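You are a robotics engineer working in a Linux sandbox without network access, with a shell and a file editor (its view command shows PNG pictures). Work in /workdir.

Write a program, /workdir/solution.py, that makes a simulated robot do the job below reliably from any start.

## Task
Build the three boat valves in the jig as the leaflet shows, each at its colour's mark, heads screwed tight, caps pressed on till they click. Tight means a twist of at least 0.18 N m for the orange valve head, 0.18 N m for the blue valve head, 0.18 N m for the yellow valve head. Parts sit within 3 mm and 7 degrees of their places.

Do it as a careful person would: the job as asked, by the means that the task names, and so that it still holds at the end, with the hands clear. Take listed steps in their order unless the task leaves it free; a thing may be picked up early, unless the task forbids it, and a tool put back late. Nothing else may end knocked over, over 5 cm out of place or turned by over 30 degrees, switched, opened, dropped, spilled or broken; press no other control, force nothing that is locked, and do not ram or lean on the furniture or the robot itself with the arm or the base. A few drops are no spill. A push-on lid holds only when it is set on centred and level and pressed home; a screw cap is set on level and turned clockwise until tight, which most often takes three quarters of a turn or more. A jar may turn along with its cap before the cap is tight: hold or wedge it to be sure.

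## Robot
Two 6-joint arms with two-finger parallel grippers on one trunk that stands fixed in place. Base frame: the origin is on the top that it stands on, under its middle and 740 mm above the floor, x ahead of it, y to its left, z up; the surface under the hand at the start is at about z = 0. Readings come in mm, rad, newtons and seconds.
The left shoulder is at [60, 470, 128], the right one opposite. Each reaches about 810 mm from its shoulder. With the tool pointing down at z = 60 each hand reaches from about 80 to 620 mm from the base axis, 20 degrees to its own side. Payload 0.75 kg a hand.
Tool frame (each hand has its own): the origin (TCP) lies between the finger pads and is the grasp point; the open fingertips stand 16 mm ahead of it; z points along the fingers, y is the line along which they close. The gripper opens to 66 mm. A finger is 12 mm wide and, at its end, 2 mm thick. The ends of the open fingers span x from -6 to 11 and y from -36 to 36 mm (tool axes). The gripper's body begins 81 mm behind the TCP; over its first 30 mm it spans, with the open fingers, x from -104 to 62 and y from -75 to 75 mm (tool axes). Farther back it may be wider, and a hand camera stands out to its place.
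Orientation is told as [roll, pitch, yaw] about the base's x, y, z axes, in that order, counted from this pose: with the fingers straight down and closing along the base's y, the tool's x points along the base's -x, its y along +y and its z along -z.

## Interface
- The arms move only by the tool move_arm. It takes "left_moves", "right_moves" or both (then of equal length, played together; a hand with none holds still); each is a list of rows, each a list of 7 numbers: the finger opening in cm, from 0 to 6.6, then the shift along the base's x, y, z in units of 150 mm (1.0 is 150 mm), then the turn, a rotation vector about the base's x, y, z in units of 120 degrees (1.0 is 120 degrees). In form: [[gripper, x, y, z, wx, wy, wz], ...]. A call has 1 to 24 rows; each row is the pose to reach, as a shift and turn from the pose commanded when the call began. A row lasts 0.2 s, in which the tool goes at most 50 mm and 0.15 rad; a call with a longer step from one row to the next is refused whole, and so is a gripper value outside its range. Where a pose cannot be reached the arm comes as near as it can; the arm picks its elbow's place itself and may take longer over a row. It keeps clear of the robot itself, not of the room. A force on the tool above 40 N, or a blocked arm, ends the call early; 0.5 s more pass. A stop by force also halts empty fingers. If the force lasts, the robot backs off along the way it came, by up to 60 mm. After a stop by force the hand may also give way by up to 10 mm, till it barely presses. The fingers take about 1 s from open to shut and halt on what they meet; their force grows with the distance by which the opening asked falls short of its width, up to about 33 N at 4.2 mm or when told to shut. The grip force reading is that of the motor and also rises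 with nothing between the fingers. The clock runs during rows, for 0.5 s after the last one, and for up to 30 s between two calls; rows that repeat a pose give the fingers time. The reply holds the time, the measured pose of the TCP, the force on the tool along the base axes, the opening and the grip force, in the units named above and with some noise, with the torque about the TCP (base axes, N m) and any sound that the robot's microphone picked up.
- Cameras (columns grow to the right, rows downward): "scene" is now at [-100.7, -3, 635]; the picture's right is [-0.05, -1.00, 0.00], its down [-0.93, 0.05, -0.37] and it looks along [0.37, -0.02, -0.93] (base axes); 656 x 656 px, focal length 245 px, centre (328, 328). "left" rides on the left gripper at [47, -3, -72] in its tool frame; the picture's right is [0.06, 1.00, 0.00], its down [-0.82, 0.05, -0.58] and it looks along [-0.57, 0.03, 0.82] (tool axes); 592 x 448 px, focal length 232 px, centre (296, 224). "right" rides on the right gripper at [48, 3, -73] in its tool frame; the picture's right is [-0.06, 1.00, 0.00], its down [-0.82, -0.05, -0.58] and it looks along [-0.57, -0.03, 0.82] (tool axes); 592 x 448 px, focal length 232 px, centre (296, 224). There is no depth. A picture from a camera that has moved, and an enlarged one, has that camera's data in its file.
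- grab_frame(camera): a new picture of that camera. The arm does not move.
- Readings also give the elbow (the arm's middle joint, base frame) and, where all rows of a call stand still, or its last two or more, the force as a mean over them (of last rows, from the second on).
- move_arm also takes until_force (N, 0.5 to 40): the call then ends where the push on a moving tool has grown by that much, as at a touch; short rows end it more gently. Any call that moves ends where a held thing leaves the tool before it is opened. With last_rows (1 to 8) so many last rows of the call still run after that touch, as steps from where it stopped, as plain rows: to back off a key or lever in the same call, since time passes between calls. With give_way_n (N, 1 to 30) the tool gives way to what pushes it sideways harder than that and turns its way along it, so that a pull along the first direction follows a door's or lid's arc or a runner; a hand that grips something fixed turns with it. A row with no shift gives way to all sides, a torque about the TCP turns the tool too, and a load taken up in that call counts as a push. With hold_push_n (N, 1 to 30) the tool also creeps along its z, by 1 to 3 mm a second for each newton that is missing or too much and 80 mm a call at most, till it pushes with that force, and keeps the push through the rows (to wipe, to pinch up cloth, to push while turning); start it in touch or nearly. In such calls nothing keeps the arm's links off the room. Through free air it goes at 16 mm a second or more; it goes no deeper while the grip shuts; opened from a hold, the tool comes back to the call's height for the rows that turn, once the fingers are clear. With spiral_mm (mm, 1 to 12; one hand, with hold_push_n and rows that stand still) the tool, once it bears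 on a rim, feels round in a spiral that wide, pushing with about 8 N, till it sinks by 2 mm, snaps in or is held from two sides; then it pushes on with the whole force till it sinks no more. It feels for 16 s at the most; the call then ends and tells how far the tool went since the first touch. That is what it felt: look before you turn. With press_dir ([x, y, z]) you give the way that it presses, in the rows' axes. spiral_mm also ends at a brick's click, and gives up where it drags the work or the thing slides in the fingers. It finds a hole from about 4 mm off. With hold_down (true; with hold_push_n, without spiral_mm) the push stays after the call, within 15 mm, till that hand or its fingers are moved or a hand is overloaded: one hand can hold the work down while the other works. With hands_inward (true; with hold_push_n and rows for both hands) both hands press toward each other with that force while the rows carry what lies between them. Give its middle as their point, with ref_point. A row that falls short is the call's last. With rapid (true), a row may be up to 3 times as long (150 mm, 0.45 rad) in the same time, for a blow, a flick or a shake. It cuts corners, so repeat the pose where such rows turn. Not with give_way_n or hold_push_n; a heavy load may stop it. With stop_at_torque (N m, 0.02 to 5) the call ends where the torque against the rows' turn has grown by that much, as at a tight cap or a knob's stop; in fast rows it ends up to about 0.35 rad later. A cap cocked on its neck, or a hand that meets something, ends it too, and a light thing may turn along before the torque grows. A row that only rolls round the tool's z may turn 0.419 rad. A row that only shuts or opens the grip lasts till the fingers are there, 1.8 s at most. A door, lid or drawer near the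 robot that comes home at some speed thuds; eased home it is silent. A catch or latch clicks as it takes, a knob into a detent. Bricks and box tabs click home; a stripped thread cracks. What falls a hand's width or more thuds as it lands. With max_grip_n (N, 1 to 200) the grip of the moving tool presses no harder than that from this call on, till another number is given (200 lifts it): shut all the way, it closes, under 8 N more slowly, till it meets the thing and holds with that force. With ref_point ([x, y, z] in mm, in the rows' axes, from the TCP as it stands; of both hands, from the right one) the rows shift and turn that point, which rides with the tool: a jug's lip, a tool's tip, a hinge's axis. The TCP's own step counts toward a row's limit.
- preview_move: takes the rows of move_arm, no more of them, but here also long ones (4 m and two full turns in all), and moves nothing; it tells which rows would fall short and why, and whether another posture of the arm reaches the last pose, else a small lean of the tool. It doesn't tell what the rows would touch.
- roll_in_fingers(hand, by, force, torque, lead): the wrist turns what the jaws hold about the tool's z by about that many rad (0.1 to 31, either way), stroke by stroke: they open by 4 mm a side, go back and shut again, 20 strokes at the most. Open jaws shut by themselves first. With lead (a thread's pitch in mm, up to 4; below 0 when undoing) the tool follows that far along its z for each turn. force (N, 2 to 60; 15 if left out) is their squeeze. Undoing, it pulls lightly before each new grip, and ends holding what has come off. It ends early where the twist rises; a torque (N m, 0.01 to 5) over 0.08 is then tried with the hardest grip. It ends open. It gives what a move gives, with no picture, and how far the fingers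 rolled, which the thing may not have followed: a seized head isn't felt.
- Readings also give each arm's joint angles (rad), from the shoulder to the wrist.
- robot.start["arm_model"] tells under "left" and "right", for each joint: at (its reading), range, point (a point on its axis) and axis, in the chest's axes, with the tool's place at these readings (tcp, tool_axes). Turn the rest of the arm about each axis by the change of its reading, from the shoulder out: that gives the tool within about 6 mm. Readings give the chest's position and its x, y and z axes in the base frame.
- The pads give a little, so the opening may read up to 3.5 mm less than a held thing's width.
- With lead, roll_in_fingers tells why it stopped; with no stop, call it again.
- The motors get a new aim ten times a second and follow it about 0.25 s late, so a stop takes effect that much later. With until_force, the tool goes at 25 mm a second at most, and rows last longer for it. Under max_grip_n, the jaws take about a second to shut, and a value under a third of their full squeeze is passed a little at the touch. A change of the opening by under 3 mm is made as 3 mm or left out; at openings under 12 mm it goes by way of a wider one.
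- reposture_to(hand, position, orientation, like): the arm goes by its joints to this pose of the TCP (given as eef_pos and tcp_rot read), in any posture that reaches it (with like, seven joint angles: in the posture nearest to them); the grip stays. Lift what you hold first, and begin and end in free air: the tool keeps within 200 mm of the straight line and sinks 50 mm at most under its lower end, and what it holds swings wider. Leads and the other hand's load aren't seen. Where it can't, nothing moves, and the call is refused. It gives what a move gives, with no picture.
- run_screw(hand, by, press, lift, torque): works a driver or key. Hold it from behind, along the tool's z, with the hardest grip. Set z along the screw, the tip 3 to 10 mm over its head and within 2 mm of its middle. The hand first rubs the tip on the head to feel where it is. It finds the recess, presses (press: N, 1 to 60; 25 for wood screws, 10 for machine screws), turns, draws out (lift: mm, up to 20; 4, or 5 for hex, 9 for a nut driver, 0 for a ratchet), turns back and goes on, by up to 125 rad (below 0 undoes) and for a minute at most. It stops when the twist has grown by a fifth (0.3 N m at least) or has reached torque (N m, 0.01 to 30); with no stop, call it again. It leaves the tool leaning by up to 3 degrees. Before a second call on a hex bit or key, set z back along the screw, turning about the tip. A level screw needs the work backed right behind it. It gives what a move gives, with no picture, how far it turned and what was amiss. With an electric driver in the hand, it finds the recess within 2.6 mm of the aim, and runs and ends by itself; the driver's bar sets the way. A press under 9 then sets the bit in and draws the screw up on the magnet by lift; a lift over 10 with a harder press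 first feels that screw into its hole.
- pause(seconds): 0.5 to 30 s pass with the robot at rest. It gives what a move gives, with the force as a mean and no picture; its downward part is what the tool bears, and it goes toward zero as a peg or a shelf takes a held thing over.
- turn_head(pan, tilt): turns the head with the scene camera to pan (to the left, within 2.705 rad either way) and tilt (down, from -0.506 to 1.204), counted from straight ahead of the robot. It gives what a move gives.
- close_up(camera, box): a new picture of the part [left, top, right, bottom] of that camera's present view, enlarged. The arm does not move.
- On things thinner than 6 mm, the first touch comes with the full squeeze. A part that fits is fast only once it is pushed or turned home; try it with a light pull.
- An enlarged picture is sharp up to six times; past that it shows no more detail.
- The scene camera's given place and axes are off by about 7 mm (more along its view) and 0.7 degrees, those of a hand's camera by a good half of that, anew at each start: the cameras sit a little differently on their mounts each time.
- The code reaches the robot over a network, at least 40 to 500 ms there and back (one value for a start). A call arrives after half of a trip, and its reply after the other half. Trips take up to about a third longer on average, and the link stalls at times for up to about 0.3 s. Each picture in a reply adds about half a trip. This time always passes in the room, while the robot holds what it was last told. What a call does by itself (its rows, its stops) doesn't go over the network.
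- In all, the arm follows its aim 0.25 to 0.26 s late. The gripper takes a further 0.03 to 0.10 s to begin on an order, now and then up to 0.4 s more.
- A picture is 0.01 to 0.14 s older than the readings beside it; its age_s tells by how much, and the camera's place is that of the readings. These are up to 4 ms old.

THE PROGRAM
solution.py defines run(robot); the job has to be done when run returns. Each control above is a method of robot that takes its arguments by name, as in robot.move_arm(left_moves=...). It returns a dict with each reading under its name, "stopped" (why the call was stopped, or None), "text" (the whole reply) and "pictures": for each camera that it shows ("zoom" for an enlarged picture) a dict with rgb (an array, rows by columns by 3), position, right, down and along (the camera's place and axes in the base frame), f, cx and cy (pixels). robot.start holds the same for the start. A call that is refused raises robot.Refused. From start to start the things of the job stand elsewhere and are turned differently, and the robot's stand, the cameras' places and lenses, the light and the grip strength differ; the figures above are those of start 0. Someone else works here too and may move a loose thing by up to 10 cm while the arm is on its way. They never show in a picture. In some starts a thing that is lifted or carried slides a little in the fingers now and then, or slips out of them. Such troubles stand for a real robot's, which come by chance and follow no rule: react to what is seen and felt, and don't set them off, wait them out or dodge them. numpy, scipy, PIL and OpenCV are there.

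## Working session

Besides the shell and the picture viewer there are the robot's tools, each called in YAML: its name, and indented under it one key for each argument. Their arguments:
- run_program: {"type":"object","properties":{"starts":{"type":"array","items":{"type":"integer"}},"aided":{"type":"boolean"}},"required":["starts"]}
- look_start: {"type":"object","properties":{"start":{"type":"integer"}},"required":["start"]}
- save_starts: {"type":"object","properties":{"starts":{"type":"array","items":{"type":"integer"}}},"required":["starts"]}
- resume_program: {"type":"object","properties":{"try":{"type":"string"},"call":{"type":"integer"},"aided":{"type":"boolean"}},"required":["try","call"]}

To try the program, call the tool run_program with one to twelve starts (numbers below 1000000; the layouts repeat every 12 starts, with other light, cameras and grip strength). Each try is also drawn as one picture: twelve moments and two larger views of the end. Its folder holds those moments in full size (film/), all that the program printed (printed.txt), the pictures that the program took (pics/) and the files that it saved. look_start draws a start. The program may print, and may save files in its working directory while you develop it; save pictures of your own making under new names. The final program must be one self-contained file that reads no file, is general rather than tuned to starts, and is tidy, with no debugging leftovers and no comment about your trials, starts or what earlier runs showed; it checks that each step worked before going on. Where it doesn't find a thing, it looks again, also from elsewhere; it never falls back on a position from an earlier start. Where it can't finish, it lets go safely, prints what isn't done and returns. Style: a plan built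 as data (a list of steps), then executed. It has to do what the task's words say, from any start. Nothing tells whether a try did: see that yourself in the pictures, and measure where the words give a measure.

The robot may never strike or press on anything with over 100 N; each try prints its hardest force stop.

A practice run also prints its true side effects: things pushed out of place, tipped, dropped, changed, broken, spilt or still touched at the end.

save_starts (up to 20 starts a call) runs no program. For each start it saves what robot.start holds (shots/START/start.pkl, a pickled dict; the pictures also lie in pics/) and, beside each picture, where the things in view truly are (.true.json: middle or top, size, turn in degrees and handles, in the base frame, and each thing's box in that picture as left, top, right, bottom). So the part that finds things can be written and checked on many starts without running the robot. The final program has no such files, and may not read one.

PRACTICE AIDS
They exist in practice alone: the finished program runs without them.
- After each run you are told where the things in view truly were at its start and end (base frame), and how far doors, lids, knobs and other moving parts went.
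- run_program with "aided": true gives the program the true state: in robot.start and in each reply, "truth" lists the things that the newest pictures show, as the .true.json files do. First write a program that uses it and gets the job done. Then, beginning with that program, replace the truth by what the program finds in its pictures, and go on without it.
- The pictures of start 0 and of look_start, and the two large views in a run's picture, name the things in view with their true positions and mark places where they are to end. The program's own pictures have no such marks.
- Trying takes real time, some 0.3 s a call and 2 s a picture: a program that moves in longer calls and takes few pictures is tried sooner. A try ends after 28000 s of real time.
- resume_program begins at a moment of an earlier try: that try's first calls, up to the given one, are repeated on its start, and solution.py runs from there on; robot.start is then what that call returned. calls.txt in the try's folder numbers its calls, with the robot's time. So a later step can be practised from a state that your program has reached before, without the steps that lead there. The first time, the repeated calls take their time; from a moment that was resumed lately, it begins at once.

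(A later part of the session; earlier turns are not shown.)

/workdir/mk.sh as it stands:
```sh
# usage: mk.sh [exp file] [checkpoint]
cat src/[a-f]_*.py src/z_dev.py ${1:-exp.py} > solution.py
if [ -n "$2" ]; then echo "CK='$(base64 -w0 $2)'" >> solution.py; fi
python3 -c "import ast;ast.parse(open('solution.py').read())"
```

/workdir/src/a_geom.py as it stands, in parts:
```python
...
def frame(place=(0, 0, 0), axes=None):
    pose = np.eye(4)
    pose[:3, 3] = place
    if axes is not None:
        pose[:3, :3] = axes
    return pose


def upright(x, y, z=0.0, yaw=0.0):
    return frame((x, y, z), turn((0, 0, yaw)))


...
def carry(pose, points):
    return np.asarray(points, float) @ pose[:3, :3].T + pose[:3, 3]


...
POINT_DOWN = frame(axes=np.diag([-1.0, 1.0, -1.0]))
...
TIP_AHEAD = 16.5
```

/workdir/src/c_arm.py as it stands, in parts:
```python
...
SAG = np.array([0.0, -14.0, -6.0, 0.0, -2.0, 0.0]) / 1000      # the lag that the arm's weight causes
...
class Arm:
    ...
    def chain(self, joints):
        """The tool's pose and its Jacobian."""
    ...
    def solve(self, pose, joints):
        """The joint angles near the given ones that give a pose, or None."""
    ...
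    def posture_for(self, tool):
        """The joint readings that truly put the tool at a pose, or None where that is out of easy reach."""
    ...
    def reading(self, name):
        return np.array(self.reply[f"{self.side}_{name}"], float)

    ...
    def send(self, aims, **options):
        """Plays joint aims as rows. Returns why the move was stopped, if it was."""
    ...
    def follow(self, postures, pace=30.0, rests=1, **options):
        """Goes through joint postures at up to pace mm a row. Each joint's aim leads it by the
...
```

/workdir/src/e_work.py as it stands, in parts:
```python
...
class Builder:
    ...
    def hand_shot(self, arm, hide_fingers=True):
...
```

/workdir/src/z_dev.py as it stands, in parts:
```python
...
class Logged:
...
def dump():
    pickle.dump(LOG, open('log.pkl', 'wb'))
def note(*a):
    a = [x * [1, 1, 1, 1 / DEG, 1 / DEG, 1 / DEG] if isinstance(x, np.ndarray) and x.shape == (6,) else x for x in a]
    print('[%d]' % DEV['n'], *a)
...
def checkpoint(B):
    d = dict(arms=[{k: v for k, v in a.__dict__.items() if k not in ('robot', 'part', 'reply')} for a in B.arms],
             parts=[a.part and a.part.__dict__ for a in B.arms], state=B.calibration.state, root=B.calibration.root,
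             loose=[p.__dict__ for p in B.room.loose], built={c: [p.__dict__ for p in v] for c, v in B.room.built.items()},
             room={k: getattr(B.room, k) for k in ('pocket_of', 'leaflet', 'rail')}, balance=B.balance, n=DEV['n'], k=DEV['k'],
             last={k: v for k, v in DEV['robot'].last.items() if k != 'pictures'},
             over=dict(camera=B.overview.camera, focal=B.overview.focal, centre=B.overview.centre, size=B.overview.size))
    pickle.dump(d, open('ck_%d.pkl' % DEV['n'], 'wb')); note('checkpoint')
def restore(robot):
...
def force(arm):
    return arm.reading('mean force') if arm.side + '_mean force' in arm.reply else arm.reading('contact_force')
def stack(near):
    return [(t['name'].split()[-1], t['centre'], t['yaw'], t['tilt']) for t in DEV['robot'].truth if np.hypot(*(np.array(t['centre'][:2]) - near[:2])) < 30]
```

```bash
cd /workdir && cat > exp.py <<'E'
def run(robot):
    robot = Logged(robot); B = restore(robot); L, R = B.arms; arm = R
    try:
        arm.note(robot.pause(seconds=0.5)); near = np.array([270, 0])
        head = arm.tool @ arm.held; note(head[:3, 3], carry(arm.held, (0, 0, 0)))
        arm.opening = 62; arm.aim = arm.joints + SAG; 
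        arm.send([arm.aim] * 3)
        centre = np.array([268.0, 3.9]); z0 = head[2, 3]
        def tool(z, roll):
            p = arm.posture_for(upright(*centre, z + 4.5) @ POINT_DOWN @ frame((0, 0, -TIP_AHEAD))); p[5] = roll; return p
        turned = 0
        def roll(a, b, sink, step=0.4, **o):
            n = int(abs(b - a) / step) + 1; start = arm.aim.copy()
            down = np.linalg.solve(arm.chain(arm.joints)[1], [0, 0, -sink, 0, 0, 0])
            return arm.send([start + (down + np.r_[0, 0, 0, 0, 0, b - a]) * (k + 1) / n for k in range(n)] + [start + down + np.r_[0, 0, 0, 0, 0, b - a]], **o)
        for stroke in (4.0, 4.0, 3.6, 0):
            roll(arm.joints[5], -2.2, 0)
            z = z0 - turned * 3 / 2 / np.pi
            arm.follow([tool(z + 5, -2.2)]); arm.follow([tool(z, -2.2)]); note('at', arm.tool[:3, 3], z + 21)
            arm.opening = 0; arm.send([arm.aim] * 3, max_grip_n=15 if stroke else 200); note('grip', arm.width, arm.reading('grip_force'), arm.reading('torque'))
            if not stroke: break
            q = arm.joints[5]
            s = roll(q, q + stroke, stroke * 3 / 2 / np.pi + 2, stop_at_torque=0.15); turned += arm.joints[5] - q
            shot = B.hand_shot(arm); note(s, turned, arm.tool[:3, 3], force(arm), arm.reading('torque'), stack(near))
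            arm.opening = 62; arm.send([arm.aim] * 3)
        checkpoint(B); q = arm.joints[5]
        for k in range(45):
            arm.send([arm.aim + np.r_[0, 0, 0, 0, 0, 0.1 if k < 6 else 0.04]] * 3); shot = B.hand_shot(arm)
            note('%.3f lag %.4f' % (turned + arm.joints[5] - q, arm.aim[5] - arm.joints[5]), arm.reading('torque'), [s[1:3] for s in stack(near) if s[0] in ('base', 'head')], arm.reply['text'].split('head pan')[1][25:])
            if abs(arm.reading('torque')[2]) > 1.6: break
    except Exception: traceback.print_exc(file=__import__('sys').stdout)
    dump()
E
sh mk.sh exp.py runs/014_start1/ck_180.pkl
```

```text
(no output)
```

resume_program:
  try: "015_start1"
  call: 203
  aided: true

```text
start 1: the program ran to its end; ended at 371 s after 117 calls; force stops 0; side effects: boat head blue is still touched; picture: runs/017_start1/film.png
truly, at the start (base frame, mm): orange valve base middle [181.0, 94.0, 17.0], turned 12.0 degrees; white poppet middle [413.0, 131.0, 13.0], turned -43.0 degrees; black seal middle [360.0, 285.0, 4.0], turned 55.0 degrees; blue valve base middle [532.0, 446.0, 17.0], turned 129.0 degrees; white poppet middle [431.0, 204.0, 13.0], turned -2.0 degrees; black seal middle [375.0, 47.0, 4.0], turned -4.0 degrees; yellow valve base middle [227.0, 264.0, 17.0], turned 141.0 degrees; white poppet middle [343.0, 401.0, 13.0], turned -50.0 degrees; black seal middle [265.0, 361.0, 4.0], turned -143.0 degrees; orange valve head middle [381.0, -145.0, 14.0], turned -168.0 degrees; orange dust cap middle [251.0, -276.0, 8.0], turned 128.0 degrees; blue valve head middle [112.0, -260.0, 14.0], turned 113.0 degrees; blue dust cap middle [320.0, -331.0, 8.0], turned 118.0 degrees; yellow valve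 head middle [168.0, -182.0, 14.0], turned -100.0 degrees; yellow dust cap middle [159.0, -347.0, 8.0], turned -61.0 degrees; leaflet middle [630.0, -6.0, 133.0], turned -91.0 degrees
truly, at the end (base frame, mm): orange valve base middle [181.0, 94.0, 17.0], turned 12.0 degrees; white poppet middle [413.0, 131.0, 13.0], turned -43.0 degrees; black seal middle [360.0, 285.0, 4.0], turned 55.0 degrees; blue valve base middle [270.0, 5.0, 41.0], turned 70.0 degrees; white poppet middle [431.0, 204.0, 13.0], turned -2.0 degrees; black seal middle [375.0, 47.0, 4.0], turned -4.0 degrees; yellow valve base middle [227.0, 264.0, 17.0], turned 141.0 degrees; black seal middle [271.0, 8.0, 46.0], turned 164.0 degrees; orange valve head middle [381.0, -145.0, 14.0], turned -168.0 degrees; orange dust cap middle [251.0, -276.0, 8.0], turned 128.0 degrees; blue valve head middle [274.0, 17.0, 61.0], turned 69.0 degrees; blue dust cap middle [320.0, -331.0, 8.0], turned 118.0 degrees; yellow valve head middle [168.0, -182.0, 14.0], turned -100.0 degrees; yellow dust cap middle [159.0, -347.0, 8.0], turned -61.0 degrees; leaflet middle [630.0, -6.0, 133.0], turned -91.0 degrees
0.46] [([270.0, 0.0, 30.0], 88.0), ([270.0, 0.0, 53.0], 90.0)] 
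[251] 12.710 lag 0.0656 [-0.01 -0.03  0.6 ] [([270.0, 0.0, 30.0], 88.0), ([270.0, 0.0, 53.0], 90.0)] 
[253] 12.751 lag 0.0641 [ 0.05 -0.07  0.57] [([270.0, 0.0, 30.0], 88.0), ([270.0, 0.0, 53.0], 89.0)] 
[255] 12.787 lag 0.0687 [ 0.08 -0.12  0.58] [([270.0, 0.0, 30.0], 88.0), ([270.0, 0.0, 53.0], 88.0)] 
[257] 12.835 lag 0.0606 [0.09 0.05 0.64] [([270.0, 0.0, 30.0], 88.0), ([270.0, 0.0, 53.0], 88.0)] 
[259] 12.871 lag 0.0647 [0.   0.14 0.63] [([270.0, 0.0, 30.0], 88.0), ([270.0, 0.0, 53.0], 88.0)] 
[261] 12.907 lag 0.0681 [0.03 0.11 0.67] [([270.0, 0.0, 30.0], 88.0), ([270.0, 0.0, 53.0], 88.0)] 
[263] 12.970 lag 0.0456 [-0.06  0.15  0.43] [([270.0, 0.0, 30.0], 88.0), ([270.0, 0.0, 53.0], 88.0)] 
[265] 12.999 lag 0.0568 [-0.11  0.16  0.55] [([270.0, 0.0, 30.0], 88.0), ([270.0, 0.0, 53.0], 88.0)] 
[267] 13.037 lag 0.0583 [-0.07  0.17  0.53] [([270.0, 0.0, 30.0], 88.0), ([270.0, 1.0, 53.0], 88.0)] 
[269] 13.067 lag 0.0685 [-0.07  0.14  0.59] [([270.0, 0.0, 31.0], 88.0), ([270.0, 1.0, 53.0], 88.0)] 
[271] 13.106 lag 0.0691 [0.01 0.17 0.67] [([271.0, 0.0, 31.0], 88.0), ([271.0, 1.0, 53.0], 88.0)] 
[273] 13.165 lag 0.0508 [-0.09  0.14  0.43] [([271.0, 1.0, 32.0], 88.0), ([271.0, 2.0, 54.0], 88.0)] 
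[275] 13.184 lag 0.0717 [-0.1   0.16  0.56] [([271.0, 1.0, 32.0], 88.0), ([271.0, 3.0, 54.0], 87.0)] 
[277] 13.253 lag 0.0428 [-0.33  0.33  0.38] [([271.0, 2.0, 33.0], 88.0), ([271.0, 5.0, 56.0], 88.0)] 
[279] 13.287 lag 0.0479 [-0.13  0.11  0.47] [([271.0, 2.0, 33.0], 87.0), ([271.0, 5.0, 56.0], 87.0)] 
[281] 13.319 lag 0.0568 [-0.18  0.27  0.5 ] [([271.0, 2.0, 34.0], 87.0), ([271.0, 6.0, 56.0], 87.0)] 
[283] 13.346 lag 0.0689 [-0.13  0.14  0.59] [([271.0, 2.0, 34.0], 86.0), ([271.0, 6.0, 56.0], 85.0)] 
[285] 13.385 lag 0.0701 [-0.2   0.17  0.59] [([270.0, 1.0, 34.0], 84.0), ([271.0, 5.0, 57.0], 83.0)] 
[287] 13.442 lag 0.0534 [-0.14  0.19  0.53] [([270.0, 2.0, 36.0], 81.0), ([271.0, 7.0, 58.0], 81.0)] 
[289] 13.479 lag 0.0566 [-0.27  0.34  0.52] [([270.0, 2.0, 36.0], 80.0), ([271.0, 8.0, 58.0], 79.0)] 
[291] 13.522 lag 0.0537 [-0.04  0.21  0.43] [([270.0, 2.0, 37.0], 78.0), ([271.0, 8.0, 58.0], 77.0)] 
[293] 13.585 lag 0.0302 [-0.21  0.49  0.26] [([270.0, 4.0, 39.0], 74.0), ([272.0, 13.0, 60.0], 73.0)] 
[295] 13.633 lag 0.0221 [-0.14  0.43  0.22] [([270.0, 6.0, 41.0], 72.0), ([274.0, 17.0, 61.0], 71.0)] 
[297] 13.671 lag 0.0241 [0.08 0.24 0.23] [([270.0, 5.0, 41.0], 70.0), ([274.0, 17.0, 61.0], 69.0)]
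```

```bash
cd /workdir && sed -e "s/'//g; s/\.0\([],]\)/\1/g; s/(seal[^)]*), //" runs/017_start1/printed.txt | cut -c1-220 | head -40
```

```text
[181] [267.82   4.63  44.19] [ 1.24 -0.16 20.83]
[185] at [268.27   3.32  65.08] 65.19340856570919
[186] grip 47.8 14.0 [ 0.18 -0.07  0.03]
[188] None 3.97599907168812 [268.7    3.74  61.63] [1.1 3.6 0. ] [-0.21 -0.01  0.04] [(base, [271, 0, 31], 88, 2), (poppet, [271, 0, 47], -116, 2), (head, [272, -1, 58], -131, 2)]
[192] at [267.16   4.09  61.63] 63.295008847745336
[193] grip 47.6 13.8 [ 0.12  0.09 -0.02]
[195] None 7.956997647143925 [267.92   5.    57.66] [0.4 1.  6.6] [ 0.   -0.09  0.05] [(base, [270, 1, 30], 89, 1), (poppet, [271, 2, 46], -115, 1), (head, [270, 1, 55], 1, 1)]
[199] at [267.4    3.83  65.04] 61.39422204256858
[200] grip 47.6 13.3 [ 0.08 -0.1   0.03]
[202] None 11.543997302555152 [267.53   4.3   61.17] [ 0.5 -1.2  8.7] [-0.05  0.08  0.01] [(base, [270, 0, 30], 88, 0), (poppet, [271, 1, 46], -116, 0), (head, [270, 0, 53], 155, 0)]
[206] at [267.62   4.29  62.7 ] 59.681555864485716
[207] grip 47.6 24.3 [ 0.21 -0.15  0.04]
[207] checkpoint
[209] 11.634 lag 0.0014 [-0.05  0.05  0.02] [([269, 0, 30], 88.0), ([269, 0, 53], 150.0)] 
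[211] 11.735 lag 0.0006 [ 0.29 -0.03  0.07] [([269, 0, 30], 88.0), ([269, 0, 53], 144.0)] 
[213] 11.834 lag 0.0015 [-0.05  0.03  0.03] [([269, 0, 30], 88.0), ([269, 0, 53], 138.0)] 
[215] 11.930 lag 0.0052 [ 0.2  -0.16  0.03] [([269, 0, 30], 88.0), ([269, 0, 53], 133.0)] 
[217] 12.038 lag -0.0023 [-0.01  0.    0.03] [([269, 0, 30], 88.0), ([270, 0, 53], 127.0)] 
[219] 12.131 lag 0.0042 [ 0.21 -0.2   0.11] [([269, 0, 30], 88.0), ([270, 0, 53], 121.0)] 
[221] 12.170 lag 0.0055 [-0.03  0.04  0.03] [([270, 0, 30], 88.0), ([270, 0, 53], 119.0)] 
[223] 12.212 lag 0.0033 [-0.09  0.04  0.  ] [([270, 0, 30], 88.0), ([270, 0, 53], 117.0)] 
[225] 12.254 lag 0.0017 [-0.1   0.06  0.02] [([270, 0, 30], 88.0), ([270, 0, 53], 114.0)] 
[227] 12.296 lag -0.0002 [-0.03  0.08  0.03] [([270, 0, 30], 89.0), ([270, 0, 53], 112.0)] 
[229] 12.335 lag 0.0008 [ 0.24 -0.18  0.05] [([270, 0, 30], 88.0), ([270, 0, 53], 110.0)] 
[231] 12.372 lag 0.0034 [-0.04  0.04  0.  ] [([270, 0, 30], 88.0), ([270, 0, 53], 108.0)] 
[233] 12.413 lag 0.0024 [ 0.27 -0.17  0.08] [([270, 0, 30], 88.0), ([270, 0, 53], 105.0)] 
[235] 12.455 lag 0.0006 [-0.05  0.1   0.02] [([270, 0, 30], 88.0), ([270, 0, 53], 103.0)] 
[237] 12.493 lag 0.0019 [ 0.25 -0.15  0.05] [([270, 0, 30], 88.0), ([270, 0, 53], 101.0)] 
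[239] 12.533 lag 0.0023 [-0.04  0.04 -0.01] [([270, 0, 30], 88.0), ([270, 0, 53], 98.0)] 
[241] 12.572 lag 0.0032 [-0.11 -0.07  0.06] [([270, 0, 30], 89.0), ([270, 0, 53], 96.0)] 
[243] 12.600 lag 0.0152 [-0.11  0.09  0.12] [([270, 0, 30], 88.0), ([270, 0, 53], 95.0)] 
[245] 12.628 lag 0.0274 [-0.12  0.14  0.24] [([270, 0, 30], 88.0), ([270, 0, 53], 93.0)] 
[247] 12.656 lag 0.0393 [-0.16  0.18  0.39] [([270, 0, 30], 88.0), ([270, 0, 53], 91.0)] 
[249] 12.681 lag 0.0539 [-0.19  0.18  0.46] [([270, 0, 30], 88.0), ([270, 0, 53], 90.0)] 
[251] 12.710 lag 0.0656 [-0.01 -0.03  0.6 ] [([270, 0, 30], 88.0), ([270, 0, 53], 90.0)] 
[253] 12.751 lag 0.0641 [ 0.05 -0.07  0.57] [([270, 0, 30], 88.0), ([270, 0, 53], 89.0)] 
[255] 12.787 lag 0.0687 [ 0.08 -0.12  0.58] [([270, 0, 30], 88.0), ([270, 0, 53], 88.0)] 
[257] 12.835 lag 0.0606 [0.09 0.05 0.64] [([270, 0, 30], 88.0), ([270, 0, 53], 88.0)] 
[259] 12.871 lag 0.0647 [0.   0.14 0.63] [([270, 0, 30], 88.0), ([270, 0, 53], 88.0)] 
[261] 12.907 lag 0.0681 [0.03 0.11 0.67] [([270, 0, 30], 88.0), ([270, 0, 53], 88.0)] 
```

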